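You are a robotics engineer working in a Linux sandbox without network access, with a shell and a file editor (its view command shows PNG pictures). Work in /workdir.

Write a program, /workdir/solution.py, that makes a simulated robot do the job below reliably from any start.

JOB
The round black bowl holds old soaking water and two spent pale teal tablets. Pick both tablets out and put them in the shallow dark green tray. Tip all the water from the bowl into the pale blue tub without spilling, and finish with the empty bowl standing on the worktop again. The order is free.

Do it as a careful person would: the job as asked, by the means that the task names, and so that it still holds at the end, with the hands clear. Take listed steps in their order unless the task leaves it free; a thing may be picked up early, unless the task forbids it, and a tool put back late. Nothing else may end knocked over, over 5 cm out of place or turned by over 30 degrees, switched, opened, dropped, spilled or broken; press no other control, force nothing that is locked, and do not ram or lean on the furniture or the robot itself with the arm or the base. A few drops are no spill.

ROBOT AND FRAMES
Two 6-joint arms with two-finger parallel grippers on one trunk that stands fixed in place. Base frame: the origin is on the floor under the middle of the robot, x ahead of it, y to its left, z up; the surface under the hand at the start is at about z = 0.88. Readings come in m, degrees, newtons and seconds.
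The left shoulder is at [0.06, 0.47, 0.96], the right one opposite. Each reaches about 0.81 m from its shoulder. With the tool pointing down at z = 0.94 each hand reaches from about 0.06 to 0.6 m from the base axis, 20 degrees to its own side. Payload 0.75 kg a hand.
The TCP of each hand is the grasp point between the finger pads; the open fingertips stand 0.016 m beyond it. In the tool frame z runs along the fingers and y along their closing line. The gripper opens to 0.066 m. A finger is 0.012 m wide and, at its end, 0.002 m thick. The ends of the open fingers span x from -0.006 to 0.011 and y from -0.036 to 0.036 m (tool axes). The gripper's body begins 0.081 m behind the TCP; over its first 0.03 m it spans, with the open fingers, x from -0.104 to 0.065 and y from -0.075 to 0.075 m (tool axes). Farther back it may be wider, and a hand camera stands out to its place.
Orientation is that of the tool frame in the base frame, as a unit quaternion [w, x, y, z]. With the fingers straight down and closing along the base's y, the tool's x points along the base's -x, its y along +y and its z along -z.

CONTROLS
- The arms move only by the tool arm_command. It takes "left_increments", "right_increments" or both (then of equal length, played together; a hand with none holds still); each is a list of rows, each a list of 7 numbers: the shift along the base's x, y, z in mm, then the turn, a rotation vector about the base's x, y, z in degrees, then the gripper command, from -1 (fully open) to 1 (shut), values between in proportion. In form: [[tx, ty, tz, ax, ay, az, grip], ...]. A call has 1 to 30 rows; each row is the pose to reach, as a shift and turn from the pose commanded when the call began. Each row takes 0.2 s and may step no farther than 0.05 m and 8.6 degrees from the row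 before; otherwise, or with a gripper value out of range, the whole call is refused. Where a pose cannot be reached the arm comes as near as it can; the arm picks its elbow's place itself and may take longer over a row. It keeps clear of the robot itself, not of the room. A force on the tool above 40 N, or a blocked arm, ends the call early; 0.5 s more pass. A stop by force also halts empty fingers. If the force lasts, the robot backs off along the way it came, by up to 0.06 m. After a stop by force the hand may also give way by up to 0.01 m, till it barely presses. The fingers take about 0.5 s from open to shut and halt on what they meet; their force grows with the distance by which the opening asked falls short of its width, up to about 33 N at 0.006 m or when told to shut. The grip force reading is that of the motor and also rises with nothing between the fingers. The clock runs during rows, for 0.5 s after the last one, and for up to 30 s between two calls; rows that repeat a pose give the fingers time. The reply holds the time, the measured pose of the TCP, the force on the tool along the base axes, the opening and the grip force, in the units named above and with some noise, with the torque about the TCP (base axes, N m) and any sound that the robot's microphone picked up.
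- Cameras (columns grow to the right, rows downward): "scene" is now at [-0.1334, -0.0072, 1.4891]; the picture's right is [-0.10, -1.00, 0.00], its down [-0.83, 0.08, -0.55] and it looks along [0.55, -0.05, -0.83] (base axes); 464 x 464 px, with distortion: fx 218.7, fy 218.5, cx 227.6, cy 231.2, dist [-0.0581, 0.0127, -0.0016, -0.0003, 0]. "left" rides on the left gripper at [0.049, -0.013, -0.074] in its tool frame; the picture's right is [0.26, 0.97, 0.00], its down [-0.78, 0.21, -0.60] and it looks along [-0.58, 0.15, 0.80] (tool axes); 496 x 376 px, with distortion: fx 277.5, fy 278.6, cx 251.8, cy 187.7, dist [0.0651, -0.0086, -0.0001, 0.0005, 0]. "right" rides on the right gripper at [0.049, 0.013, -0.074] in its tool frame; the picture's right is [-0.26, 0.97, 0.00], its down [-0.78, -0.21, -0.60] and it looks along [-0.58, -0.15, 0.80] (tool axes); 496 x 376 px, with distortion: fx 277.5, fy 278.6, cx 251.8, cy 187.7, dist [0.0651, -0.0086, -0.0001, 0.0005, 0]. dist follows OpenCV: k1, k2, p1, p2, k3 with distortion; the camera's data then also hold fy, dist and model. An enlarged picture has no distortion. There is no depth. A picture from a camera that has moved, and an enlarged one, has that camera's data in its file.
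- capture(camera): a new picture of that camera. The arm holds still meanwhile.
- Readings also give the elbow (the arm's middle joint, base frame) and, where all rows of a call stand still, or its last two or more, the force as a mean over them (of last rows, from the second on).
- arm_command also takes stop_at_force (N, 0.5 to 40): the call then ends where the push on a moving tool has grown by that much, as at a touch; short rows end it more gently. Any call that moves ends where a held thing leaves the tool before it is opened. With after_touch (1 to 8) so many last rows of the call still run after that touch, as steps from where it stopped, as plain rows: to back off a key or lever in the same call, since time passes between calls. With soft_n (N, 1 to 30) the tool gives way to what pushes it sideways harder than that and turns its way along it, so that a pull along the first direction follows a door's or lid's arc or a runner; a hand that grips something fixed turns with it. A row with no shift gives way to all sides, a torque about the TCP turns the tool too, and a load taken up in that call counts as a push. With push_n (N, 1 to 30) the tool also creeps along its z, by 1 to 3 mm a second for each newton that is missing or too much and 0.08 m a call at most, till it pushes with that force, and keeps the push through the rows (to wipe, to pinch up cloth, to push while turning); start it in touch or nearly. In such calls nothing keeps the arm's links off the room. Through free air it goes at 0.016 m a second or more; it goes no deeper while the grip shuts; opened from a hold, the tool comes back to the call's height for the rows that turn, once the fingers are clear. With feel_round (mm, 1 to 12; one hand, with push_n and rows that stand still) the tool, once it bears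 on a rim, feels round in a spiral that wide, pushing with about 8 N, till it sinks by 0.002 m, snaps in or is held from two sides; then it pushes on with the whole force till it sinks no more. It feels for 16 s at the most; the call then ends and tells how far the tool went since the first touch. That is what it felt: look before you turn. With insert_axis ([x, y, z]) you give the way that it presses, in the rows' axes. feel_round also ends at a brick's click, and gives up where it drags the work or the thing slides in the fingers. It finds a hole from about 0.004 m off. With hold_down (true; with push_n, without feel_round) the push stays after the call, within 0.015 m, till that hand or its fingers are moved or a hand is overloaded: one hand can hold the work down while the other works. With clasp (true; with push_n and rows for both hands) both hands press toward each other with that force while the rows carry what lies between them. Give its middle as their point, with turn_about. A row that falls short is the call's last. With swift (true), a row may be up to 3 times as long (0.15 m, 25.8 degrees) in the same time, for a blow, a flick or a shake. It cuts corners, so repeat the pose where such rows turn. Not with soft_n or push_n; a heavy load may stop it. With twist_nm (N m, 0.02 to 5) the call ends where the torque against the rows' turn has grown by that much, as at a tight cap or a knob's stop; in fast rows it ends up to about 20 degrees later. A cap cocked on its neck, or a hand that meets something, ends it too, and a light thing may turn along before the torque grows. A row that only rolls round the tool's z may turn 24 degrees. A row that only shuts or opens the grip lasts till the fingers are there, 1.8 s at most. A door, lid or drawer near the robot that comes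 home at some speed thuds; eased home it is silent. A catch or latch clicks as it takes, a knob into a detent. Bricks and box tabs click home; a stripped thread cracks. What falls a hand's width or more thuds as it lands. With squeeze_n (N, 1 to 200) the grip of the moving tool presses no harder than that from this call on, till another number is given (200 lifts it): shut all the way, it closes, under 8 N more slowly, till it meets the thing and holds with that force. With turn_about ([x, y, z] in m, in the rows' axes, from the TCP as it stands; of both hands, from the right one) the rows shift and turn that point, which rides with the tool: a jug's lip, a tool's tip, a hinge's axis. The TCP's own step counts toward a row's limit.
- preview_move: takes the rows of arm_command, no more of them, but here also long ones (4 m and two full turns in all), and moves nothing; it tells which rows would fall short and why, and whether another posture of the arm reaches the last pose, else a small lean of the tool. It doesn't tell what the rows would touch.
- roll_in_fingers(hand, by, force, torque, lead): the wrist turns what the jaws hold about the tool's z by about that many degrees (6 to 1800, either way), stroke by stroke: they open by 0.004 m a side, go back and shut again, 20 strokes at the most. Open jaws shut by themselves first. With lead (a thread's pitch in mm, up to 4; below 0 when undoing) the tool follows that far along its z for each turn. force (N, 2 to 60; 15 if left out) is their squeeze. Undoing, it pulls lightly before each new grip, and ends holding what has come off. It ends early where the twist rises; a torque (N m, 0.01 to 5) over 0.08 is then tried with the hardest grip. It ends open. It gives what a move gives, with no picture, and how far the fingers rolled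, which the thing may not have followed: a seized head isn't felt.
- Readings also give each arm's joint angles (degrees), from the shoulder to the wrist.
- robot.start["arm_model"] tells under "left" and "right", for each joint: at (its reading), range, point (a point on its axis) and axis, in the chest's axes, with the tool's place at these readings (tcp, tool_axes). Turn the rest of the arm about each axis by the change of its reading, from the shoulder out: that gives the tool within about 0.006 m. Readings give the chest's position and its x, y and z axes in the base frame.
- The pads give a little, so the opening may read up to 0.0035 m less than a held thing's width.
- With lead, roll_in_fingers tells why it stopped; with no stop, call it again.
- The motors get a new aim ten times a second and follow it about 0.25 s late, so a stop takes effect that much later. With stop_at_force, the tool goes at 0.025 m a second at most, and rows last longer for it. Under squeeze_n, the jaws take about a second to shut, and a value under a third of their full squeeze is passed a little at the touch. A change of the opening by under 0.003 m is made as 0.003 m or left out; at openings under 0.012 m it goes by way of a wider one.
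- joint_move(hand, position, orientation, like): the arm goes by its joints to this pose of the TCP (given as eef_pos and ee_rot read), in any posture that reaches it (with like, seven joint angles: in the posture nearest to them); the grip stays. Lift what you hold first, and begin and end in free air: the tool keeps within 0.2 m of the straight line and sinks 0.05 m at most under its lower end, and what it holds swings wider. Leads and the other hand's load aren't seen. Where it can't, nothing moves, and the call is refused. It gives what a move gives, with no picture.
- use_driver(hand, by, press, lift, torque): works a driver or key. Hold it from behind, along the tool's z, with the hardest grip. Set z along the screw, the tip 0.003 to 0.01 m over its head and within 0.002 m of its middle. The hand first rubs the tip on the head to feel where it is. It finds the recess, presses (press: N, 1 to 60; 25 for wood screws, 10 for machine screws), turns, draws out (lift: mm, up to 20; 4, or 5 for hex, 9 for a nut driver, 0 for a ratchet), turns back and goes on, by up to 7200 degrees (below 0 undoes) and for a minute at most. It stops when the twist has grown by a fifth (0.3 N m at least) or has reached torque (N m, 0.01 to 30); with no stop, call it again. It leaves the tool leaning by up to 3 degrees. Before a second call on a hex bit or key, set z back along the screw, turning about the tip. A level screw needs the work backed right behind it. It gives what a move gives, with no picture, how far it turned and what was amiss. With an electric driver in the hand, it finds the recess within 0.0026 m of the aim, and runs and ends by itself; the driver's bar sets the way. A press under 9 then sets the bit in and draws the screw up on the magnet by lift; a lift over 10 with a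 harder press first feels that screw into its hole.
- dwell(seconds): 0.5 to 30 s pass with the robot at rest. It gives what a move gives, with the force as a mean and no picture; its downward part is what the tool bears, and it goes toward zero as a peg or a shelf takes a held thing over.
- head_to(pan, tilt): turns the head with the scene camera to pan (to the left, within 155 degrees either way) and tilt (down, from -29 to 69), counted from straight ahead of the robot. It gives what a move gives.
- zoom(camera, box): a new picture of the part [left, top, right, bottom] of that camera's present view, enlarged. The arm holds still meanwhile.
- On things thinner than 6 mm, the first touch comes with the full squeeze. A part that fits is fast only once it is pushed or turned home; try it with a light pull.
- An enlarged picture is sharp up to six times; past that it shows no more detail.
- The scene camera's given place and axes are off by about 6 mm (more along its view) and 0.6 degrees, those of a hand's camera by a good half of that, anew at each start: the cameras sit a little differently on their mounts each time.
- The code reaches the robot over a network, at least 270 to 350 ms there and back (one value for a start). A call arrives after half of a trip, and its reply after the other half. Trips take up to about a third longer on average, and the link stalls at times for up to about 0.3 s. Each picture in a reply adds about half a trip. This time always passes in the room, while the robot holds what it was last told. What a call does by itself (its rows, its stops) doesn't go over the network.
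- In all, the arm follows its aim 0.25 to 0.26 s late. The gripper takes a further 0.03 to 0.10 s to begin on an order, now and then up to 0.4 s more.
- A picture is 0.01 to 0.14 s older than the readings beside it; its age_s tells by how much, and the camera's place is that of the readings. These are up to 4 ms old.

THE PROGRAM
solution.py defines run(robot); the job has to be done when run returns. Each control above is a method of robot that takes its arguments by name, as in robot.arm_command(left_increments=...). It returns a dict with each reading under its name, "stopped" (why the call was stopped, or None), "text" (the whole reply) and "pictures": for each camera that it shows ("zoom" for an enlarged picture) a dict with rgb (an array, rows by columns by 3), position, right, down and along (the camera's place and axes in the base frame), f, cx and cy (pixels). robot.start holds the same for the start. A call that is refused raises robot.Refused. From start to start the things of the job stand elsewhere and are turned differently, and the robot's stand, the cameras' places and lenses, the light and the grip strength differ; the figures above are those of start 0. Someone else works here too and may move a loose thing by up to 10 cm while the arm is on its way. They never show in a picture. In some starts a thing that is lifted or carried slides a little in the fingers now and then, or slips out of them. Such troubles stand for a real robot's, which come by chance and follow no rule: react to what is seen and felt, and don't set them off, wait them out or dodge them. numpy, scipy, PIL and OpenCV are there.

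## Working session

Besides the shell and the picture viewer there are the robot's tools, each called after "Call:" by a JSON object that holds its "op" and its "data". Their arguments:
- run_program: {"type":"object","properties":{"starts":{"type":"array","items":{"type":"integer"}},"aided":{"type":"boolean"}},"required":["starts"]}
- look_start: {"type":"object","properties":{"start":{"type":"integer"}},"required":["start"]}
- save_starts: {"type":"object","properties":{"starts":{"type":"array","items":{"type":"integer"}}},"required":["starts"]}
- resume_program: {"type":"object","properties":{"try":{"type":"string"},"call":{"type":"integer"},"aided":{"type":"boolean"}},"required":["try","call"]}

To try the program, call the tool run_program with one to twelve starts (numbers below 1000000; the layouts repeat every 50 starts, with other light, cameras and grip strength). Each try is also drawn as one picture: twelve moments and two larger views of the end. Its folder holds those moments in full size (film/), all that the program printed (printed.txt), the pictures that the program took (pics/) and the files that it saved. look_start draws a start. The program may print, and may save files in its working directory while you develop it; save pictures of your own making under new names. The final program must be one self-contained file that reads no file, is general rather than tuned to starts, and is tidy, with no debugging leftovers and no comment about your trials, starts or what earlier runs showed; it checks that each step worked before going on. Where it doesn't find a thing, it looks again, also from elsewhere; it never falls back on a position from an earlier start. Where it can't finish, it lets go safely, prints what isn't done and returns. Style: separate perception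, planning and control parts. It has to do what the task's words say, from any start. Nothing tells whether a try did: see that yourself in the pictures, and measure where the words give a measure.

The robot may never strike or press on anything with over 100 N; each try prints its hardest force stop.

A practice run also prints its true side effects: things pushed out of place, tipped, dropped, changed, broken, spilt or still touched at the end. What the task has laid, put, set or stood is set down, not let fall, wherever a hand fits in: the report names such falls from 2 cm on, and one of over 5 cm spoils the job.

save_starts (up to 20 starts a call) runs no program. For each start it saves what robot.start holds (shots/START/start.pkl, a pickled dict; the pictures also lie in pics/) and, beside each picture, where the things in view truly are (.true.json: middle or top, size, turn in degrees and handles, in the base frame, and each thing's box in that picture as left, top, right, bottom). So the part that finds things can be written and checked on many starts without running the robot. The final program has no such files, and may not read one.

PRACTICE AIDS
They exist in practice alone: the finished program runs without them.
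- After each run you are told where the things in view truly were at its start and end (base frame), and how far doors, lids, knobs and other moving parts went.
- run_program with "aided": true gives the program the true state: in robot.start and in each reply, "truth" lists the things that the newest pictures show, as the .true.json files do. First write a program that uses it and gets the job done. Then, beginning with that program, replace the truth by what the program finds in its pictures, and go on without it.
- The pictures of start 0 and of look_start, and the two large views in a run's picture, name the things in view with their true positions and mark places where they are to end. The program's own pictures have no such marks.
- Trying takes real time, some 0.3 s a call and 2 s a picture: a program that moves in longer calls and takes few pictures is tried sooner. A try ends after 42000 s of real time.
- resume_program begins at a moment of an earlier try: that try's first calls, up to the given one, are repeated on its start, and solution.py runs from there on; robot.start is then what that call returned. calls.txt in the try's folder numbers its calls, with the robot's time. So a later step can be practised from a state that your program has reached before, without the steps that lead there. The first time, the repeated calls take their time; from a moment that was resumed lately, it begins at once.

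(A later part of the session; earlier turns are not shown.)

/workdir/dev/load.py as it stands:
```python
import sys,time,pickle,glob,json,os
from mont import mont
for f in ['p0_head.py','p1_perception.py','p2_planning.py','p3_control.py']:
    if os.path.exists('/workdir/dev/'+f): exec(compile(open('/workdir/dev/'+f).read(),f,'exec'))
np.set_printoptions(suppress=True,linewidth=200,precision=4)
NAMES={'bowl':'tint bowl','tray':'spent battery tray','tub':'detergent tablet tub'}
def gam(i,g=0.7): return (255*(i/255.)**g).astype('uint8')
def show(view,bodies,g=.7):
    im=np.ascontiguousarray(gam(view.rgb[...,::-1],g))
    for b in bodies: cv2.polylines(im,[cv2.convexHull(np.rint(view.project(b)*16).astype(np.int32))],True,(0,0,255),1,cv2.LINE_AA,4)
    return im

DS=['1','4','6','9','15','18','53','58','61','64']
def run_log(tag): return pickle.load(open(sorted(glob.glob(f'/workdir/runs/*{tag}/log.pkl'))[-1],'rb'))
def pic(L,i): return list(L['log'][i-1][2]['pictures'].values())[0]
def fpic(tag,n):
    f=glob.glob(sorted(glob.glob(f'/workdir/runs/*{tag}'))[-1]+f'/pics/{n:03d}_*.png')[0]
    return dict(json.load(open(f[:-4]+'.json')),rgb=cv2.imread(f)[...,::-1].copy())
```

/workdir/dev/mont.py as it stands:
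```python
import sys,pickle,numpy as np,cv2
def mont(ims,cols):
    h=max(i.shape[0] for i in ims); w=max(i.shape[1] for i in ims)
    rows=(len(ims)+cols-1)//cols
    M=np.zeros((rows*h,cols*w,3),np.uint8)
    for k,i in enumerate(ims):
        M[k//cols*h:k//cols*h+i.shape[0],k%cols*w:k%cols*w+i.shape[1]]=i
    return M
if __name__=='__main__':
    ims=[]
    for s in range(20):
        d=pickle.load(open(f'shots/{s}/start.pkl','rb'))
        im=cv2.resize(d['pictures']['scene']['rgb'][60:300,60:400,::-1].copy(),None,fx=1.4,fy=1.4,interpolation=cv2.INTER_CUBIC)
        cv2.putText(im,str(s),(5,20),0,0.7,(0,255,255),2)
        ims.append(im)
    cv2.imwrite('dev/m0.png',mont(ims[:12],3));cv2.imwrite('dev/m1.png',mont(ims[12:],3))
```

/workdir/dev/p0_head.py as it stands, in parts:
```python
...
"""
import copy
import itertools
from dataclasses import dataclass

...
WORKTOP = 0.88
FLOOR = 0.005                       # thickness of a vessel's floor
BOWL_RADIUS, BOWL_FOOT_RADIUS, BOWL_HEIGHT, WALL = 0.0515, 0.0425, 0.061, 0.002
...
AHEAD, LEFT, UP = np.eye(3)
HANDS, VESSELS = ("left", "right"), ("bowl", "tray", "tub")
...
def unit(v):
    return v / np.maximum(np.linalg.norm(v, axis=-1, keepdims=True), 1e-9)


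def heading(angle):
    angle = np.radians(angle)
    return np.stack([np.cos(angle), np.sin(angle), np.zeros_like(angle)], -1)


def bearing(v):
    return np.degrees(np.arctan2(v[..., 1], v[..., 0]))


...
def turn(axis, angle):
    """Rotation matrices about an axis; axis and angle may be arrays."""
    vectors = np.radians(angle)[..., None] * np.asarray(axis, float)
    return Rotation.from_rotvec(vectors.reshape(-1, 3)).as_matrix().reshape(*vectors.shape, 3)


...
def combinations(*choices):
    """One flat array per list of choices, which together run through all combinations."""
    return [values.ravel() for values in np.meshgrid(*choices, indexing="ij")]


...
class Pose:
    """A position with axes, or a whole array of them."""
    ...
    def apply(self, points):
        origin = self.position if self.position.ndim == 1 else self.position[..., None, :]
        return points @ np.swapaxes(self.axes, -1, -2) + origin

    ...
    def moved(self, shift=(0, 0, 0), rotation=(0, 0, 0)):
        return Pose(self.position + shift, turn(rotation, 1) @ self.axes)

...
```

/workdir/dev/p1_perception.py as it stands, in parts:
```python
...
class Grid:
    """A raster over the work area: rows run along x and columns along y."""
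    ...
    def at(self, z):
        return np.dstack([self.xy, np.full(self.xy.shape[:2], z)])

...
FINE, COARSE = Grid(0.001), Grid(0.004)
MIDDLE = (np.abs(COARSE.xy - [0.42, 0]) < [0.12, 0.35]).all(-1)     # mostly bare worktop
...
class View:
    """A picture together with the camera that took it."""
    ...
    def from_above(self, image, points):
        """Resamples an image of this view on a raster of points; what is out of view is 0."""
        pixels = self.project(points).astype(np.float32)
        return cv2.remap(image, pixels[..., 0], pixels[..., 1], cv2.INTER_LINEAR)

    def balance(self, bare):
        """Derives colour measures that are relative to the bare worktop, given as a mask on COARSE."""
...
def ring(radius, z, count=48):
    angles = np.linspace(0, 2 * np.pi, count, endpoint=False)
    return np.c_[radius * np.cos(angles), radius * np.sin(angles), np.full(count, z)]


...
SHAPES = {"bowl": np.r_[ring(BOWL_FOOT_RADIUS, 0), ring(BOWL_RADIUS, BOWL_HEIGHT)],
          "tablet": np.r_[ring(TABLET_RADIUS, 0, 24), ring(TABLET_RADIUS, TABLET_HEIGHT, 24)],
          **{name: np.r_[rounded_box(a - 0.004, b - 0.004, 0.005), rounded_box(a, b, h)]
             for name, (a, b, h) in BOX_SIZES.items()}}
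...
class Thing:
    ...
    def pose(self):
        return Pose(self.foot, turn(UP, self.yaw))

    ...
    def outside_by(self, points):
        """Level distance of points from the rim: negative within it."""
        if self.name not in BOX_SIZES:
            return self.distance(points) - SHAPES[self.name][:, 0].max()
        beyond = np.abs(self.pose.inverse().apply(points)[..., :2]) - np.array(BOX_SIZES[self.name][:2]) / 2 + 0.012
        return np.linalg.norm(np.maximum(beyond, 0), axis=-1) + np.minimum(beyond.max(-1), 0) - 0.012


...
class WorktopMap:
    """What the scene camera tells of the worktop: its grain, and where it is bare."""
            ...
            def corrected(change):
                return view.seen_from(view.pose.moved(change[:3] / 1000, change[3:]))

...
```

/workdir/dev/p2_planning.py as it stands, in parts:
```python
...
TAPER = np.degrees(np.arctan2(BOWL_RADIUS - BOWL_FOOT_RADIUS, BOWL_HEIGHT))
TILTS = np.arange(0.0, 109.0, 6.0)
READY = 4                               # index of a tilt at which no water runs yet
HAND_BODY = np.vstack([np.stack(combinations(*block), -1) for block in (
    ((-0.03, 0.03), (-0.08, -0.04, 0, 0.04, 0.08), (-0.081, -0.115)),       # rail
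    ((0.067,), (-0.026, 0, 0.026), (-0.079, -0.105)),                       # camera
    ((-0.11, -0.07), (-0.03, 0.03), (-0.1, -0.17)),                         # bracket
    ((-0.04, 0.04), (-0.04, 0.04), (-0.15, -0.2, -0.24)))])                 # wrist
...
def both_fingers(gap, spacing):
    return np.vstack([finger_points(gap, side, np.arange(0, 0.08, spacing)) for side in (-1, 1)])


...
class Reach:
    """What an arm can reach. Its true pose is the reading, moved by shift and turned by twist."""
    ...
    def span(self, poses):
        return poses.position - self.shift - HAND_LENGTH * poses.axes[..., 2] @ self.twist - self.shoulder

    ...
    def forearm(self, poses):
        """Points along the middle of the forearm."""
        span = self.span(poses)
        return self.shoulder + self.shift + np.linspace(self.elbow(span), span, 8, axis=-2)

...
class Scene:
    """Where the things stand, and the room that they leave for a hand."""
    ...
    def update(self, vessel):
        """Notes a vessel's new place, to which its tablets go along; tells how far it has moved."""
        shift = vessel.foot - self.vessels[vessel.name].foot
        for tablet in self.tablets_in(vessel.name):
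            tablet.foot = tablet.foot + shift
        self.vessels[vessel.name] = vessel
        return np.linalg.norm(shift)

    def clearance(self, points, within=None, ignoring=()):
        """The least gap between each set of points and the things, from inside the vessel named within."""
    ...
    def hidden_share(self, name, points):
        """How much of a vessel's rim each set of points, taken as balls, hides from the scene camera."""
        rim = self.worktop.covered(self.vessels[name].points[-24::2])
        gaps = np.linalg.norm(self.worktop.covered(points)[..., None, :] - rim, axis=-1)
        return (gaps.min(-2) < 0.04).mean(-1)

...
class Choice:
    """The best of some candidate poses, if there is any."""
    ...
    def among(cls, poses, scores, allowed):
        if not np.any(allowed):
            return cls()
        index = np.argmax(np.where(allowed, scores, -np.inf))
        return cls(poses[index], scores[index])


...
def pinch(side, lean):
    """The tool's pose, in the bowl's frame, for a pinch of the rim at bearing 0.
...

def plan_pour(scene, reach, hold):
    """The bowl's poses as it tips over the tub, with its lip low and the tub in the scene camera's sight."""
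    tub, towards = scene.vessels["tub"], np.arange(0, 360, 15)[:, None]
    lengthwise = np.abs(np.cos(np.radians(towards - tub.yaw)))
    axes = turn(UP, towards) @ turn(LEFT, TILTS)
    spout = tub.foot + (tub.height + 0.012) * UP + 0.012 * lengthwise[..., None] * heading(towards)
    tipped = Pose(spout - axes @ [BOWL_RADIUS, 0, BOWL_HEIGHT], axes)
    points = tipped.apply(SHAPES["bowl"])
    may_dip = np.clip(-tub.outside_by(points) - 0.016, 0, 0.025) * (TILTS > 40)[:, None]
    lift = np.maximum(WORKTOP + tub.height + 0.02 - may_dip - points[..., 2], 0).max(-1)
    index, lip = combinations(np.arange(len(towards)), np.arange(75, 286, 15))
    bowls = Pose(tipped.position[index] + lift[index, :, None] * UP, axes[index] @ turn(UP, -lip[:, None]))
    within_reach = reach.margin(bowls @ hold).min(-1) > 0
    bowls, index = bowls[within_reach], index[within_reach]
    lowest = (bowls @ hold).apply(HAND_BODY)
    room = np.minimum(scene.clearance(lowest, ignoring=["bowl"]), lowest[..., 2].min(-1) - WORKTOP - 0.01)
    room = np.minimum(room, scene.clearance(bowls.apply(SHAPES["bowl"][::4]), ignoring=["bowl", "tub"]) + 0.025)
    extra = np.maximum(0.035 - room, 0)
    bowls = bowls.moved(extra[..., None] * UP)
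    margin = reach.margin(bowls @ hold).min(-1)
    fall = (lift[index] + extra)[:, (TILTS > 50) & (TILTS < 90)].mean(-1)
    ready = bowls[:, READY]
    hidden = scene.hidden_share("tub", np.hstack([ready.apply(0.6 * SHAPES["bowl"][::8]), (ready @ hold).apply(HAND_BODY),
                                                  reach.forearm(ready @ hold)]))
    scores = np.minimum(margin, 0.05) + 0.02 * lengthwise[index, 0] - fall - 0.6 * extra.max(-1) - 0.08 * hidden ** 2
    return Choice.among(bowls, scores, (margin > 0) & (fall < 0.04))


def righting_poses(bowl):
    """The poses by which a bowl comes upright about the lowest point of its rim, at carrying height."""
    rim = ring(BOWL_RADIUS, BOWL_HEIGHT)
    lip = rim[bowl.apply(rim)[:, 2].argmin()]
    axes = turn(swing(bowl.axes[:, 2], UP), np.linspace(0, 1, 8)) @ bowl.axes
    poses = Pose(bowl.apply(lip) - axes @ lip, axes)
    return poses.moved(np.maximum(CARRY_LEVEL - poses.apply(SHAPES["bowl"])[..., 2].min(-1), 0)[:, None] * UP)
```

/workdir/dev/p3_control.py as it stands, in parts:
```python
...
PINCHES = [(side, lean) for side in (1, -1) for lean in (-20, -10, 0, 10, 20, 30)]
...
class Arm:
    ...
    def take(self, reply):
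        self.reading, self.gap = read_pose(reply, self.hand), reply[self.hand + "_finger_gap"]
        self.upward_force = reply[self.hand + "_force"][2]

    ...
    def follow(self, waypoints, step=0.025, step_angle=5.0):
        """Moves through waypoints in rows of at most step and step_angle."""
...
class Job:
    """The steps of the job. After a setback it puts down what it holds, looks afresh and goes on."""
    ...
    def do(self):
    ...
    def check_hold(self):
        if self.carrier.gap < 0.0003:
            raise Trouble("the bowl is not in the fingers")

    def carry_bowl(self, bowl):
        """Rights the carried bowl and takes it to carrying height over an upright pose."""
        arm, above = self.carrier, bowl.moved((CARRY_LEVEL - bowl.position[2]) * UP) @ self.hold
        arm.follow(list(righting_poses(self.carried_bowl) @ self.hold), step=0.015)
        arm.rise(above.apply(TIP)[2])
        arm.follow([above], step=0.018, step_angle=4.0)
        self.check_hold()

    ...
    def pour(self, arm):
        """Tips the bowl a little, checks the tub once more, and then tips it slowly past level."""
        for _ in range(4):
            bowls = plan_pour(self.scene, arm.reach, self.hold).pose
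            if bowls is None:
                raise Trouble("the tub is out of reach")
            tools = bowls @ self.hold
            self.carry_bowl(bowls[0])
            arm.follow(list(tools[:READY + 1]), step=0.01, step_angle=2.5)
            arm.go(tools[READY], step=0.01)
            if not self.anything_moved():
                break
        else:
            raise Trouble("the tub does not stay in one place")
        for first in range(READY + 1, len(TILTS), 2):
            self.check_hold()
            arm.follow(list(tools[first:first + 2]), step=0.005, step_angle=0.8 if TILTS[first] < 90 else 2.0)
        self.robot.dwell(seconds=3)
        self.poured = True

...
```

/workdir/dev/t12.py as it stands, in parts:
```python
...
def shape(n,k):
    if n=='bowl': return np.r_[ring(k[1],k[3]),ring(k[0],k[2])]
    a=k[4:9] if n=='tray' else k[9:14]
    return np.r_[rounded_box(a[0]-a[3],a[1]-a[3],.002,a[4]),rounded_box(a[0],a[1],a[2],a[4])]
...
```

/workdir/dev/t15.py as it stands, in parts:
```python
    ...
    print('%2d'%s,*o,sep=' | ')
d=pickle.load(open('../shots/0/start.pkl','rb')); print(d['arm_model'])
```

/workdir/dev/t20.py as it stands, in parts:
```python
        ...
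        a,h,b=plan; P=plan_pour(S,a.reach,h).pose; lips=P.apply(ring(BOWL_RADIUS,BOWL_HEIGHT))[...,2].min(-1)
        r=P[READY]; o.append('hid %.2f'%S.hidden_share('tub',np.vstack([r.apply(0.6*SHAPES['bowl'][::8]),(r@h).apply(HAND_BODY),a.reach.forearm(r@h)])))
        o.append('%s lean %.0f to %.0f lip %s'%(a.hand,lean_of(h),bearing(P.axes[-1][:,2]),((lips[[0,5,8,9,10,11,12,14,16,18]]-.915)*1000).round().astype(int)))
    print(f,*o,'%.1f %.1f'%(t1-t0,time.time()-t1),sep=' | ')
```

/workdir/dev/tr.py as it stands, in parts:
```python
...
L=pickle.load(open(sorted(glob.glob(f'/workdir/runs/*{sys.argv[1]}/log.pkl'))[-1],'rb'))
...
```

```bash
cd /workdir/dev; python - <<'E'
s=open('p2_planning.py').read()
i=s.index("def plan_pour("); j=s.index("def righting_poses")
s=s[:i]+'''@functools.cache
def tipping_paths():
    """For each way to pour, the bowl's poses in the tub's frame as it tips with its lip as low as fits."""
    tub, towards = Thing("tub", np.zeros(3)), np.arange(0, 360, 15)[:, None, None]
    axes = turn(UP, towards) @ turn(LEFT, TILTS)
    spouts = np.arange(0, 0.041, 0.004)[:, None, None] * heading(towards)
    positions = spouts - axes @ LIP
    points = Pose(positions, axes).apply(BOWL_SKIN)
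    dip = np.clip(2 * (-tub.outside_by(points) - 0.012), 0, tub.height - FLOOR) * (TILTS > TILTS[READY])[:, None]
    heights = (tub.height + 0.012 + 0.012 * (TILTS <= TILTS[READY])[:, None] - dip - points[..., 2]).max(-1)
    heights = np.maximum(heights, tub.height - 0.01)
    cost = heights[..., FLOWING].mean(-1) + np.maximum(tub.outside_by(spouts[:, :, 0]) + 0.04, 0)
    best = np.arange(len(cost)), cost.argmin(1)
    return Pose(positions[best] + heights[best][..., None] * UP, axes[:, 0])


def plan_pour(scene, reach, hold):
    """The bowl's poses as it tips over the tub, with its lip low and the tub in the scene camera's sight."""
    paths = scene.vessels["tub"].pose @ tipping_paths()
    index, lip = combinations(np.arange(len(paths.position)), np.arange(75, 286, 15))
    bowls = Pose(paths.position[index], paths.axes[index] @ turn(UP, -lip[:, None]))
    within_reach = reach.margin(bowls @ hold).min(-1) > 0
    bowls, lips = bowls[within_reach], paths.apply(LIP[None])[index[within_reach], :, 0]
    hand = (bowls @ hold).apply(np.r_[HAND_BODY, both_fingers(0, 0.035)])
    room = np.min([scene.clearance(hand, ignoring=["bowl"]), hand[..., 2].min(-1) - WORKTOP - 0.005,
                   scene.clearance(bowls.apply(SHAPES["bowl"][::4]), ignoring=["bowl", "tub"]) + 0.015], 0)
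    extra = np.maximum(0.024 - room, 0)
    bowls = bowls.moved(extra[..., None] * UP)
    margin = reach.margin(bowls @ hold).min(-1)
    fall = (lips[..., 2] + extra)[:, FLOWING].mean(-1) - WORKTOP - FLOOR
    ready = bowls[:, READY]
    hidden = scene.hidden_share("tub", np.hstack([ready.apply(0.6 * SHAPES["bowl"][::8]), (ready @ hold).apply(HAND_BODY),
                                                  reach.forearm(ready @ hold)]))
    scores = np.minimum(margin, 0.03) - 3 * fall - 0.3 * extra.max(-1) - 0.06 * hidden ** 2
    return Choice.among(bowls, scores, (margin > 0) & (fall < 0.05))


'''+s[j:]
s=s.replace('''TILTS = np.arange(0.0, 109.0, 6.0)
READY = 4                               # index of a tilt at which no water runs yet
''','''TILTS = np.arange(0.0, 106.0, 3.0)
READY = 10                              # index of a tilt at which no water runs yet
FLOWING = (TILTS > 55) & (TILTS < 90)
LIP = np.array([BOWL_RADIUS, 0, BOWL_HEIGHT])
BOWL_SKIN = np.linspace(*np.split(SHAPES["bowl"], 2), 5).reshape(-1, 3)
''')
open('p2_planning.py','w').write(s)
s=open('p0_head.py').read()
s=s.replace("import copy\n","import copy\nimport functools\n")
open('p0_head.py','w').write(s)
s=open('t20.py').read()
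s=s.replace("((lips[[0,5,8,9,10,11,12,14,16,18]]-.915)*1000)","((lips[[0,10,12,14,16,18,20,22,24,26,28,30,32,35]]-.885)*1000)").replace("o.append('hid %.2f'%","o.append('hid rel%.0f %.2f'%((bearing(P.axes[-1][:,2])-V['tub'].yaw+90)%180-90,").replace("a.reach.forearm(r@h)])))","a.reach.forearm(r@h)]))))")
open('t20.py','w').write(s)
E
python - <<'E'
import os; os.chdir('/workdir/dev')
import sys; sys.path.insert(0,'.')
from load import *
t=time.time(); P=tipping_paths(); print(time.time()-t); print(TILTS[8::2])
for i in range(7):
    lip=P[i].apply(LIP[None])[:,0]; print(i*15,(lip[0,:2]*1000).round(),((lip[8::2,2]-FLOOR)*1000).round().astype(int),'low',((P[i].apply(BOWL_SKIN)[8::4,:,2].min(-1)-FLOOR)*1000).round().astype(int))
E
python t20.py | sed 's/.*| hid/hid/' | cut -c1-150
```

```text
0.31952714920043945
[ 24.  30.  36.  42.  48.  54.  60.  66.  72.  78.  84.  90.  96. 102.]
0 [20.  0.] [106 102  64  56  49  42  35  29  22  20  20  20  20  20] low [54 20 15 12 12 20 20]
15 [31.  8.] [106 102  73  67  60  53  47  40  33  27  27  27  27  27] low [54 29 26 24 23 27 27]
30 [24. 14.] [106 102  76  70  65  61  54  47  40  34  27  28  29  30] low [54 32 30 31 30 27 29]
45 [17. 17.] [106 102  77  73  67  63  57  51  45  39  32  26  27  27] low [54 32 33 34 35 32 27]
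60 [ 8. 14.] [106 102  80  75  72  68  62  57  51  44  38  32  25  20] low [54 36 38 39 41 38 25]
75 [ 8. 31.] [106 102  68  64  58  53  47  41  33  25  23  24  26  28] low [54 23 24 24 23 23 26]
90 [ 0. 32.] [106 102  61  57  49  41  35  29  24  20  20  20  20  20] low [54 17 15 12 14 20 20]
hid rel-90 0.17 | right lean -20 to 137 lip [115 102  61  57  49  41  35  29  24  20  20  20  20  20] | 0.6 1.0
4 |  7/  0/0.98  9/  1/1.00  8/ -1/0.99 |  8/  0/1.00 10/  8/0.95  9/ -2/1.00 | l 2.9 l-8 pl 3.1 l45 | l 2.9 l-8 pl 3.1 l45 | 0.3 0.1
hid rel90 0.25 | right lean 30 to 96 lip [115 102  61  57  49  41  35  29  24  20  20  20  20  20] | 1.7 0.7
hid rel90 0.25 | left lean 30 to -152 lip [115 102  61  57  49  41  35  29  24  20  20  20  22  35] | 0.5 0.7
hid rel0 0.25 | right lean -10 to -164 lip [115 102  64  56  49  42  35  29  22  20  20  20  20  20] | 1.8 0.9
hid rel0 0.25 | right lean 30 to 136 lip [115 102  64  56  49  42  35  29  22  20  20  20  20  20] | 0.9 0.5
hid rel-90 0.08 | right lean -0 to 160 lip [115 102  61  57  49  41  35  29  24  20  20  20  20  20] | 1.0 0.8
hid rel-90 0.25 | right lean -20 to -174 lip [115 102  61  57  49  41  35  29  24  20  20  20  20  28] | 1.3 0.4
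hid rel0 0.25 | right lean 30 to 155 lip [115 102  64  56  49  42  35  29  22  20  20  20  20  20] | 0.6 0.5
hid rel0 0.33 | right lean -20 to 170 lip [115 102  64  56  49  42  35  29  22  20  20  20  20  20] | 0.4 0.7
```

```bash
cd /workdir/dev; cat > mkres.py <<'E'
# mkres.py RUN CALL snippet.py : builds solution.py = parts + dev_log + state of that run at that call + snippet (defines go(J))
import sys,pickle,glob,zlib,base64,numpy as np,io,contextlib
d=sorted(glob.glob(f'/workdir/runs/*{sys.argv[1]}'))[-1]; N=int(sys.argv[2]); L=pickle.load(open(d+'/log.pkl','rb'))
G={'__name__':'old'}; import types; m=types.ModuleType('old'); sys.modules['old']=m; G=m.__dict__
exec(compile(open(d+'/solution.py').read(),'old','exec'),G)
class End(BaseException): pass
class R:
    class Refused(Exception): pass
    start=L['start']; i=0
    def __getattr__(s,n):
        def f(**k):
            if s.i>=N: raise End
            assert L['log'][s.i][0]==n
            s.i+=1; return L['log'][s.i-1][2]
        return f
G['LOG']=G['Logged'](R()); J=G['Job'](G['LOG'])
try:
    with contextlib.redirect_stdout(io.StringIO()): J.do()
except End: pass
P=lambda p:None if p is None else (p.position,p.axes)
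last={}
for n,k,o in L['log'][:N]: last.update({a:b for a,b in o.items() if a.startswith(('left_','right_'))})
wide=[o for n,k,o in L['log'][:N] if n=='capture' and k['camera']=='scene'][-1]['pictures']['scene']
S=dict(start=L['start'],last=last,wide=wide,vessels={n:(v.foot,v.yaw) for n,v in J.scene.vessels.items()},tablets=[t.foot for t in J.scene.tablets],
  grain=J.worktop.grain.astype('float16'),bare=J.worktop.bare,eye=J.worktop.eye,offset=J.head.offset,hold=P(J.hold),carrier=J.carrier and J.carrier.hand,
  arms={a.hand:(a.reach.shift,a.reach.twist,P(a.mount),a.mount_support,a.grip,a.parked) for a in J.arms},boxes=[k['box'] for n,k,o in L['log'][:N] if n=='zoom'])
src=''.join(open(f'/workdir/dev/{f}').read() for f in ['p0_head.py','p1_perception.py','p2_planning.py','p3_control.py','dev_log.py'])
src+='\nimport zlib,base64\nS=pickle.loads(zlib.decompress(base64.b64decode(%r)))\n'%base64.b64encode(zlib.compress(pickle.dumps(S)))
src+='''
def _run(robot):
    robot.start=S['start']; J=Job(robot)
    for a in J.arms:
        a.take(S['last']); a.reach.shift,a.reach.twist,m,a.mount_support,a.grip,a.parked=S['arms'][a.hand]; a.mount=Pose(*m)
        if a.hand==S['carrier']: J.carrier=a
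    J.hold=S['hold'] and Pose(*S['hold'])
    J.worktop=WorktopMap.__new__(WorktopMap); J.worktop.__dict__.update(grain=S['grain'].astype('float32'),bare=S['bare'],eye=S['eye'])
    J.head.offset,J.head.bare=S['offset'],S['bare']; J.head.wide=J.head.corrected(S['wide'])
    J.scene=Scene({n:Thing(n,*v) for n,v in S['vessels'].items()},J.worktop); J.scene.tablets=[Thing('tablet',f) for f in S['tablets']]
    try: go(J)
    except (Trouble,robot.Refused) as e: print('trouble',e)
'''+open(sys.argv[3]).read()
open('/workdir/solution.py','w').write(src); print(len(src),S['carrier'],S['vessels'])
E
cat > s_pour.py <<'E'
def go(J):
    arm=J.carrier; start=J.carried_bowl
    J.pour(arm)
    J.carry_bowl(Pose(np.array([.33,-.4,WORKTOP]),turn(UP,bearing(start.axes[:,0])-60)))
    J.robot.zoom(camera='scene',box=S['boxes'][2]); J.robot.zoom(camera='scene',box=S['boxes'][1])
E
python - <<'E'
s=open('p3_control.py').read()
i=s.index("        for first in range(READY + 1"); j=s.index("        self.robot.dwell(seconds=3)")
s=s[:i]+'''        arm.go(tools[READY + 1], tolerance=0.004, step=0.005)
        for tool in tools[READY + 2:]:
            self.check_hold()
            arm.follow([tool], step=0.004, step_angle=1.0)
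'''+s[j:]
s=s.replace("arm.follow(list(tools[:READY + 1]), step=0.01, step_angle=2.5)\n            arm.go(tools[READY], step=0.01)","arm.go(tools[0], step=0.01)\n            arm.follow(list(tools[:READY + 1]), step=0.01, step_angle=3.1)\n            arm.go(tools[READY], step=0.01)")
open('p3_control.py','w').write(s)
E
python mkres.py 012_start3 156 s_pour.py
```

```text
3152713 right {'bowl': (array([0.28902418, 0.09704562, 0.88      ]), np.float64(-5.456788051539348e-05)), 'tray': (array([0.46001701, 0.06647855, 0.88      ]), np.float64(184.03403564097002)), 'tub': (array([ 0.37260207, -0.10043893,  0.88      ]), np.float64(70.9751750106058))}
```

Call:
{"op": "resume_program", "data": {"try": "012_start3", "call": 156, "aided": true}}

```text
start 3: the program ran to its end; ended at 329 s after 39 calls; force stops 0; side effects: tint bowl is still touched; something was spilt; picture: runs/013_start3/film.png
truly, at the start (base frame, m): cleaning tablet middle [0.303, 0.084, 0.888], turned 86.0 degrees; spent battery tray middle [0.472, 0.053, 0.895], turned -86.0 degrees; cleaning tablet middle [0.301, 0.052, 0.888], turned 86.0 degrees; tint bowl middle [0.302, 0.068, 0.91], turned 86.0 degrees; detergent tablet tub middle [0.375, -0.116, 0.897], turned -110.0 degrees; nail lamp start button middle [0.543, 0.365, 0.968], slid to -0.0 (shut 0.0, open 0.003); press-on nail holder middle [0.528, 0.23, 0.894], turned -90.0 degrees; press-on nail holder middle [0.583, 0.23, 0.894], turned -90.0 degrees; heated hair brush middle [0.548, -0.23, 0.901], turned -90.0 degrees; heat mat middle [0.548, -0.23, 0.881], turned -90.0 degrees; nail lamp middle [0.573, 0.41, 0.922], turned -90.0 degrees; heated hair brush switch middle [0.548, -0.321, 0.916], slid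 to -0.0 (shut 0.0, open 0.013)
truly, at the end (base frame, m): cleaning tablet middle [0.446, 0.035, 0.887], turned 64.0 degrees; spent battery tray middle [0.463, 0.056, 0.895], turned -86.0 degrees; cleaning tablet middle [0.467, 0.057, 0.887], turned 100.0 degrees; tint bowl middle [0.325, -0.413, 0.977], turned 25.0 degrees; detergent tablet tub middle [0.375, -0.116, 0.897], turned -110.0 degrees; brush cup middle [0.398, -0.58, 0.928], turned 0.0 degrees; comb middle [0.533, -0.5, 0.883], turned -90.0 degrees; heated hair brush switch middle [0.548, -0.321, 0.916], slid to -0.0 (shut 0.0, open 0.013); powder brush middle [0.37, -0.7, 0.888], turned 0.0 degrees; nail lamp start button middle [0.543, 0.365, 0.968], slid to -0.0 (shut 0.0, open 0.003); powder brush middle [0.37, -0.735, 0.888], turned 0.0 degrees; nail polish cap middle [0.546, 0.565, 0.936], turned -63.0 degrees; heat mat middle [0.548, -0.23, 0.881], turned -90.0 degrees; heated hair brush middle [0.548, -0.23, 0.901], turned -90.0 degrees; nail lamp middle [0.573, 0.41, 0.922], turned -90.0 degrees; nail polish cap middle [0.558, 0.61, 0.936], turned -72.0 degrees
truly, parts that move: nail lamp start button slides from 0 (shut) to 3 (open) mm: -0 at the start, -0 to -0 on the way, -0 at the end; heated hair brush switch slides from 0 (shut) to 13 (open) mm: -0 at the start, -0 to -0 on the way, -0 at the end; wax warmer dial turns from 0 (shut) to 240 (open) degrees: 0 at the start, 0 to 0 on the way, 0 at the end; powder compact lid turns from 0 (shut) to 125 (open) degrees: -0 at the start, -0 to -0 on the way, -0 at the end; make-up mirror switch slides from 0 (shut) to 13 (open) mm: 0 at the start, 0 to 0 on the way, 0 at the end; make-up mirror head turns from 0 (shut) to 30 (open) degrees: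 0 at the start, 0 to 0 on the way, 0 at the end; brush washer start button slides from 0 (shut) to 3 (open) mm: -0 at the start, -0 to -0 on the way, -0 at the end; felt bit turns from 0 (shut) to 360 (open) degrees: -0 at the start, -0 to -0 on the way, -0 at the end
```

```bash
cd /workdir/dev; python tr.py 013_start3 | sed 's/arm_ //g; s/bowl//g'; cat > t30.py <<'E'
from load import *
ims=[]
for arg in sys.argv[1:]:
    base,tag=arg.split(':'); L0,L=run_log(base),run_log(tag); z=[i+1 for i,(n,k,o) in enumerate(L['log']) if n=='zoom']
    n=z[-2]; box=L['log'][n-1][1]['box']; m=[i+1 for i,(a,k,o) in enumerate(L0['log']) if a=='zoom' and k['box']==box][0]
    a,b=View(pic(L0,m)).balance(MIDDLE),View(pic(L,n)).balance(MIDDLE)
    T={t['name']:t for t in L0['start']['truth']}; c=np.array(T[NAMES['tub']]['centre'])
    G=Grid(.0007,c[:2]-[.17,.13],c[:2]+[.17,.2]).at(WORKTOP)
    A,B=[v.from_above(v.brightness,G)[::-1,::-1] for v in (a,b)]
    d=B/(A+.05); d=d-cv2.GaussianBlur(d,(0,0),10)
    ims+=[np.dstack([np.clip(B*150,0,255)]*3).astype('uint8'),np.dstack([np.clip(128+d*700,0,255)]*3).astype('uint8')]
cv2.imwrite('v.png',mont(ims,min(4,len(ims))))
E
python t30.py 012_start3:013_start3
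```

```text
1 tab(446 35 887) tab(467 57 887) tray(463 56 895) (291 83 975 t2) tub(375 -116 897) | 2 (365 -79 1010 t4) | 3 (401 -115 988 t6) | 4 (403 -114 983 t6) | 5 (406 -119 984 t30) | 6 (404 -118 996 t31) | 8 (405 -122 967 t33) | 9 (402 -120 963 t36) | 10 (403 -119 961 t39) | 11 (401 -120 962 t42) | 12 (401 -122 961 t45) | 13 (399 -120 960 t48) | 14 (397 -122 956 t51) | 16 (394 -123 955 t56) | 17 (393 -123 957 t59) | 18 (390 -123 955 t62) | 19 (389 -125 954 t65) | 20 (386 -125 953 t68) | 21 (384 -124 950 t71) | 22 (383 -126 949 t74) | 23 (380 -126 948 t77) | 24 (378 -127 948 t80) | 25 (376 -127 950 t83) | 26 (374 -128 952 t86) | 27 (372 -127 954 t89) | 28 (370 -129 953 t91) | 29 (367 -128 955 t95) | 30 (366 -128 959 t98) | 31 (362 -128 956 t101) | 32 (360 -126 959 t104) | 34 (400 -115 988 t10) | 35 (400 -115 986 t6) | 36 (349 -241 979 t3) | 37 (325 -413 977 t3) | 
```

View /workdir/dev/v.png

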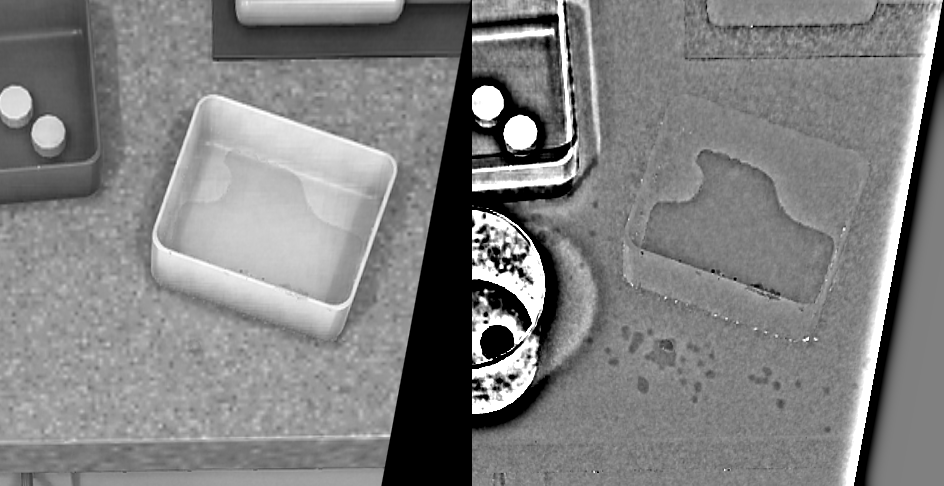

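```bash
cd /workdir/dev
python - <<'E'
s=open('p2_planning.py').read()
s=s.replace("cost = heights[..., FLOWING].mean(-1) + np.maximum(tub.outside_by(spouts[:, :, 0]) + 0.04, 0)","cost = heights[..., FLOWING].mean(-1) + (tub.outside_by(spouts[:, :, 0]) > -0.042)")
open('p2_planning.py','w').write(s)
E
cat > t31.py <<'E'
from load import *
P=tipping_paths()
for i in range(7):
    lip=P[i].apply(LIP[None])[:,0]; print(i*15,(lip[0,:2]*1000).round(),((lip[16::2,2]-FLOOR)*1000).round().astype(int))
class W:
    eye=np.array([-.13,0,1.49]); covered=WorktopMap.covered
    def free(s,v): return np.ones(COARSE.xy.shape[:2],bool)
    def clutter_heights(s,f): return np.zeros(f.shape)
for x,y in [(.29,-.08),(.29,-.21),(.39,-.14),(.49,-.08),(.49,-.21),(.39,0),(.55,-.12),(.39,-.3)]:
    o=[]
    for yaw in range(0,180,15):
        S=Scene({'tub':Thing('tub',np.array([x,y,WORKTOP]),yaw)},W())
        r=[]
        for h in HANDS:
            c=max([plan_pour(S,Reach(h),pinch(*p)) for p in PINCHES],key=lambda c:c.score)
            r.append('--' if c.pose is None else '%d'%((c.pose.apply(LIP[None]*0+ring(BOWL_RADIUS,BOWL_HEIGHT))[...,2].min(-1)[FLOWING].mean()-.885)*1000))
        o.append('/'.join(r))
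    print(x,y,*o,flush=True)
E
time python t31.py
```

```text
0 [20.  0.] [49 42 35 29 22 20 20 20 20 20]
15 [27.  7.] [61 55 49 42 35 28 25 26 27 27]
30 [21. 12.] [67 61 54 48 42 35 28 27 27 27]
45 [11. 11.] [71 66 60 56 49 43 36 30 22 22]
60 [ 6. 10.] [74 69 63 58 52 46 39 33 26 20]
75 [ 3. 12.] [74 70 65 59 52 46 39 33 27 21]
90 [0. 4.] [76 71 65 59 52 46 39 33 27 21]
0.29 -0.08 31/25 25/25 25/25 36/25 41/28 41/25 42/25 46/25 46/25 48/25 41/25 36/25
0.29 -0.21 --/25 --/25 --/36 --/41 --/41 --/28 --/25 --/25 --/25 --/25 --/25 --/25
0.39 -0.14 --/25 --/25 --/41 --/30 --/28 --/25 --/25 --/25 --/25 --/25 --/25 --/25
0.49 -0.08 --/36 --/42 --/43 --/-- --/42 --/41 --/41 --/36 --/25 --/25 --/25 --/29
0.49 -0.21 --/36 --/41 --/48 --/41 --/36 --/25 --/25 --/25 --/25 --/25 --/25 --/25
0.39 0 36/36 25/41 25/42 25/43 25/49 41/43 41/41 43/41 43/25 43/25 42/25 41/25
0.55 -0.12 --/41 --/48 --/-- --/-- --/48 --/41 --/36 --/31 --/25 --/25 --/31 --/36
0.39 -0.3 --/28 --/36 --/41 --/36 --/25 --/25 --/25 --/25 --/25 --/25 --/25 --/25
real	0m41.193s
user	0m41.009s
sys	0m0.247s
```

```bash
cd /workdir/dev; cat > t32.py <<'E'
from load import *
L=run_log('012_start3'); print([(j['range']) for j in L['start']['arm_model']['right']['joints']] if 'joints' in L['start']['arm_model']['right'] else L['start']['arm_model']['right'].keys())
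def parts(self,poses):
    def angle(sine, cosine): return np.degrees(np.arctan2(sine.sum(-1), cosine.sum(-1)))
    x, y, z = np.moveaxis(self.twist.T @ poses.axes, -1, 0); span = self.span(poses)
    length, side, elbow = np.linalg.norm(span, axis=-1), unit(np.cross(UP, span)), self.elbow(span)
    forearm = unit(span - elbow); hinge = unit(np.cross(forearm, z))
    return length,elbow[...,2],angle(np.cross(forearm, z) * hinge, forearm * z),angle(z * side, z * np.cross(side, forearm)), angle(-x * hinge, y * hinge)
R=Reach('right')
for x,y,yaw,k in [(.39,-.14,45,12),(.49,-.08,45,12),(.39,-.14,30,12)]:
  path=(Thing('tub',np.array([x,y,WORKTOP]),yaw).pose@tipping_paths())[k]; print(x,y,yaw)
  for p in [(1,30),(-1,30),(1,-20),(-1,-20),(1,0)]:
    for lip in (90,135,180,225,270):
        b=Pose(path.position,path.axes@turn(UP,-lip)); t=b@pinch(*p); l,e,bend,sw,ro=parts(R,t)
        if (x,yaw)==(.39,45) or bend.min()>15: print(p,lip,'len %.2f-%.2f bend %.0f-%.0f'%(l.min(),l.max(),bend.min(),bend.max()),'sw',sw[::7].round().astype(int),'roll',ro[::7].round().astype(int),'low %.0f'%((t.apply(HAND_BODY)[...,2].min()-.88)*1000))
E
python t32.py | cut -c1-150
```

```text
dict_keys(['at', 'range', 'point', 'axis', 'slides', 'tcp', 'tool_axes'])
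0.39 -0.14 45
(1, 30) 90 len 0.29-0.45 bend 18-127 sw [ -17  -48 -142 -157 -159 -159] roll [ -17  -50 -147 -166 -174 -179] low -120
(1, 30) 135 len 0.31-0.54 bend 42-107 sw [ -31  -45  -82 -117 -131 -132] roll [ -62  -83 -131 -176  158  141] low -53
(1, 30) 180 len 0.28-0.61 bend 43-119 sw [ -33  -32  -45  -75 -111 -127] roll [ -84 -105 -131 -172  141  111] low 30
(1, 30) 225 len 0.26-0.65 bend 18-134 sw [ -20  -16  -17  -28  -90 -150] roll [-123 -132 -145 -162  131   66] low 33
(1, 30) 270 len 0.27-0.63 bend 18-139 sw [  6   6  10  22  91 146] roll [-174 -170 -163 -148  -76  -17] low -6
(-1, 30) 90 len 0.27-0.63 bend 18-139 sw [  -6   -6  -10  -22  -91 -146] roll [174 170 163 148  76  17] low -6
(-1, 30) 135 len 0.26-0.65 bend 18-134 sw [ 20  16  17  28  90 150] roll [ 123  132  145  162 -131  -66] low 33
(-1, 30) 180 len 0.28-0.61 bend 43-119 sw [ 33  32  45  75 111 127] roll [  84  105  131  172 -141 -111] low 30
(-1, 30) 225 len 0.31-0.54 bend 42-107 sw [ 31  45  82 117 131 132] roll [  62   83  131  176 -158 -141] low -53
(-1, 30) 270 len 0.29-0.45 bend 18-127 sw [ 17  48 142 157 159 159] roll [ 17  50 147 166 174 179] low -120
(1, -20) 90 len 0.26-0.61 bend 19-131 sw [  -7   -8  -14  -40 -126 -151] roll [  -5  -11  -20  -49 -139 -169] low 21
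(1, -20) 135 len 0.24-0.64 bend 8-129 sw [ 11   8  10  20 145 170] roll [-52 -47 -40 -27 101 128] low 42
(1, -20) 180 len 0.26-0.62 bend 30-120 sw [ 22  22  34  73 124 142] roll [-94 -79 -58 -12  47  75] low 30
(1, -20) 225 len 0.29-0.55 bend 34-99 sw [ 21  31  64 115 136 140] roll [-123 -108  -67   -9   22   39] low -44
(1, -20) 270 len 0.28-0.48 bend 18-117 sw [ 13  28 118 152 157 158] roll [-167 -150  -56  -18   -7   -1] low -115
(-1, -20) 90 len 0.28-0.48 bend 18-117 sw [ -13  -28 -118 -152 -157 -158] roll [167 150  56  18   7   1] low -115
(-1, -20) 135 len 0.29-0.55 bend 34-99 sw [ -21  -31  -64 -115 -136 -140] roll [123 108  67   9 -22 -39] low -44
(-1, -20) 180 len 0.26-0.62 bend 30-120 sw [ -22  -22  -34  -73 -124 -142] roll [ 94  79  58  12 -47 -75] low 30
(-1, -20) 225 len 0.24-0.64 bend 8-129 sw [ -11   -8  -10  -20 -145 -170] roll [  52   47   40   27 -101 -128] low 42
(-1, -20) 270 len 0.26-0.61 bend 19-131 sw [  7   8  14  40 126 151] roll [  5  11  20  49 139 169] low 21
(1, 0) 90 len 0.26-0.56 bend 19-92 sw [  -8  -13  -35 -121 -150 -155] roll [  -8  -16  -41 -130 -165 -176] low -21
(1, 0) 135 len 0.24-0.60 bend 14-113 sw [  -6   -8  -16  -81 -153 -161] roll [ -48  -53  -64 -131  154  141] low 16
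(1, 0) 180 len 0.23-0.62 bend 2-120 sw [  0   0   0   4 179 179] roll [-90 -90 -89 -86  89  90] low 30
(1, 0) 225 len 0.24-0.60 bend 14-110 sw [  6   8  17  85 152 160] roll [-131 -126 -114  -45   26   39] low -16
(1, 0) 270 len 0.27-0.55 bend 19-93 sw [  8  14  37 123 151 155] roll [-171 -164 -137  -47  -14   -3] low -78
0.49 -0.08 45
(1, 30) 135 len 0.41-0.63 bend 37-95 sw [ -29  -36  -71 -118 -137 -143] roll [ -45  -66 -112 -168  163  148] low -53
(1, 30) 180 len 0.38-0.72 bend 38-114 sw [ -32  -32  -37  -65 -111 -134] roll [ -82  -91 -114 -155  149  115] low 30
(1, 30) 270 len 0.38-0.74 bend 19-137 sw [  5   7   9  18  65 139] roll [-172 -170 -167 -153 -103  -26] low -6
(-1, 30) 135 len 0.37-0.76 bend 21-132 sw [ 19  17  17  25  70 140] roll [ 127  133  139  158 -152  -76] low 33
(-1, 30) 180 len 0.39-0.72 bend 44-117 sw [ 32  33  39  65 104 126] roll [  86   96  117  157 -154 -120] low 30
(-1, 30) 225 len 0.42-0.64 bend 43-97 sw [ 30  38  69 110 130 137] roll [  50   69  112  162 -169 -153] low -53
(-1, 30) 270 len 0.41-0.56 bend 19-108 sw [ 15  36 128 154 160 162] roll [ 13  36 131 160 168 171] low -120
(1, -20) 180 len 0.37-0.73 bend 32-117 sw [ 21  22  28  58 115 140] roll [-91 -85 -68 -29  35  67] low 30
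(1, -20) 225 len 0.40-0.66 bend 35-104 sw [ 22  26  51 103 133 143] roll [-131 -120  -84  -25   12   29] low -44
(1, -20) 270 len 0.40-0.59 bend 20-99 sw [ 12  23  92 147 157 160] roll [-170 -156  -84  -26  -14   -8] low -115
(-1, -20) 135 len 0.39-0.65 bend 28-102 sw [ -21  -25  -50 -112 -142 -150] roll [135 123  88  19 -18 -34] low -44
(-1, -20) 180 len 0.36-0.72 bend 25-115 sw [ -22  -21  -26  -57 -125 -149] roll [ 96  89  73  34 -42 -73] low 30
(-1, -20) 270 len 0.37-0.72 bend 20-128 sw [  6   9  12  30 107 148] roll [  7   9  17  38 118 162] low 21
(1, 0) 225 len 0.36-0.71 bend 16-116 sw [  6   8  15  56 145 159] roll [-130 -128 -118  -74   17   34] low -16
(1, 0) 270 len 0.38-0.66 bend 20-112 sw [  9  12  28 102 147 156] roll [-173 -168 -147  -70  -22  -10] low -78
0.39 -0.14 30
(1, 30) 90 len 0.33-0.48 bend 35-123 sw [ -24  -57 -113 -134 -140 -144] roll [ -35  -68 -129 -155 -166 -171] low -120
(1, 30) 135 len 0.36-0.56 bend 57-108 sw [ -31  -46  -74 -100 -113 -118] roll [ -71  -92 -130 -166  169  152] low -53
(1, 30) 180 len 0.33-0.63 bend 59-124 sw [ -30  -33  -45  -69  -94 -108] roll [ -95 -113 -140 -175  149  121] low 30
(1, 30) 225 len 0.28-0.65 bend 37-137 sw [ -13  -15  -20  -37  -80 -118] roll [-138 -144 -159  178  129   83] low 33
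(-1, 30) 90 len 0.31-0.64 bend 34-139 sw [   3   -4  -12  -31  -78 -117] roll [157 157 148 127  77  33] low -6
(-1, 30) 180 len 0.24-0.59 bend 27-102 sw [ 31  30  42  83 137 154] roll [  80   95  119  170 -127  -99] low 30
(-1, 30) 225 len 0.27-0.51 bend 26-108 sw [ 29  41  95 142 153 152] roll [  51   71  135 -170 -147 -132] low -53
(1, -20) 90 len 0.30-0.63 bend 35-132 sw [  -1   -8  -19  -48  -99 -124] roll [ -20  -24  -37  -69 -124 -156] low 21
(1, -20) 225 len 0.25-0.53 bend 17-101 sw [ 20  25  62 146 162 163] roll [-135 -124  -79   11   35   47] low -44
(-1, -20) 90 len 0.32-0.50 bend 35-114 sw [ -17  -39  -94 -127 -136 -140] roll [151 129  70  32  16   9] low -115
(-1, -20) 135 len 0.34-0.58 bend 49-100 sw [ -22  -34  -62  -97 -116 -123] roll [113  96  61  18 -11 -28] low -44
(-1, -20) 180 len 0.30-0.63 bend 47-123 sw [ -19  -23  -38  -69 -103 -119] roll [ 81  68  44   6 -36 -64] low 30
(-1, -20) 225 len 0.26-0.64 bend 27-131 sw [  -6   -8  -16  -39 -103 -135] roll [  38   33   23   -4  -72 -110] low 42
(1, 0) 90 len 0.31-0.57 bend 35-97 sw [  -8  -18  -44  -96 -125 -133] roll [ -21  -31  -61 -117 -151 -167] low -21
(1, 0) 135 len 0.28-0.61 bend 31-119 sw [  -4  -11  -28  -76 -122 -136] roll [ -61  -67  -86 -137  173  152] low 16
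(1, 0) 180 len 0.25-0.62 bend 18-120 sw [   2   -3  -13  -61 -137 -150] roll [-103 -104 -113 -162  121  103] low 30
```

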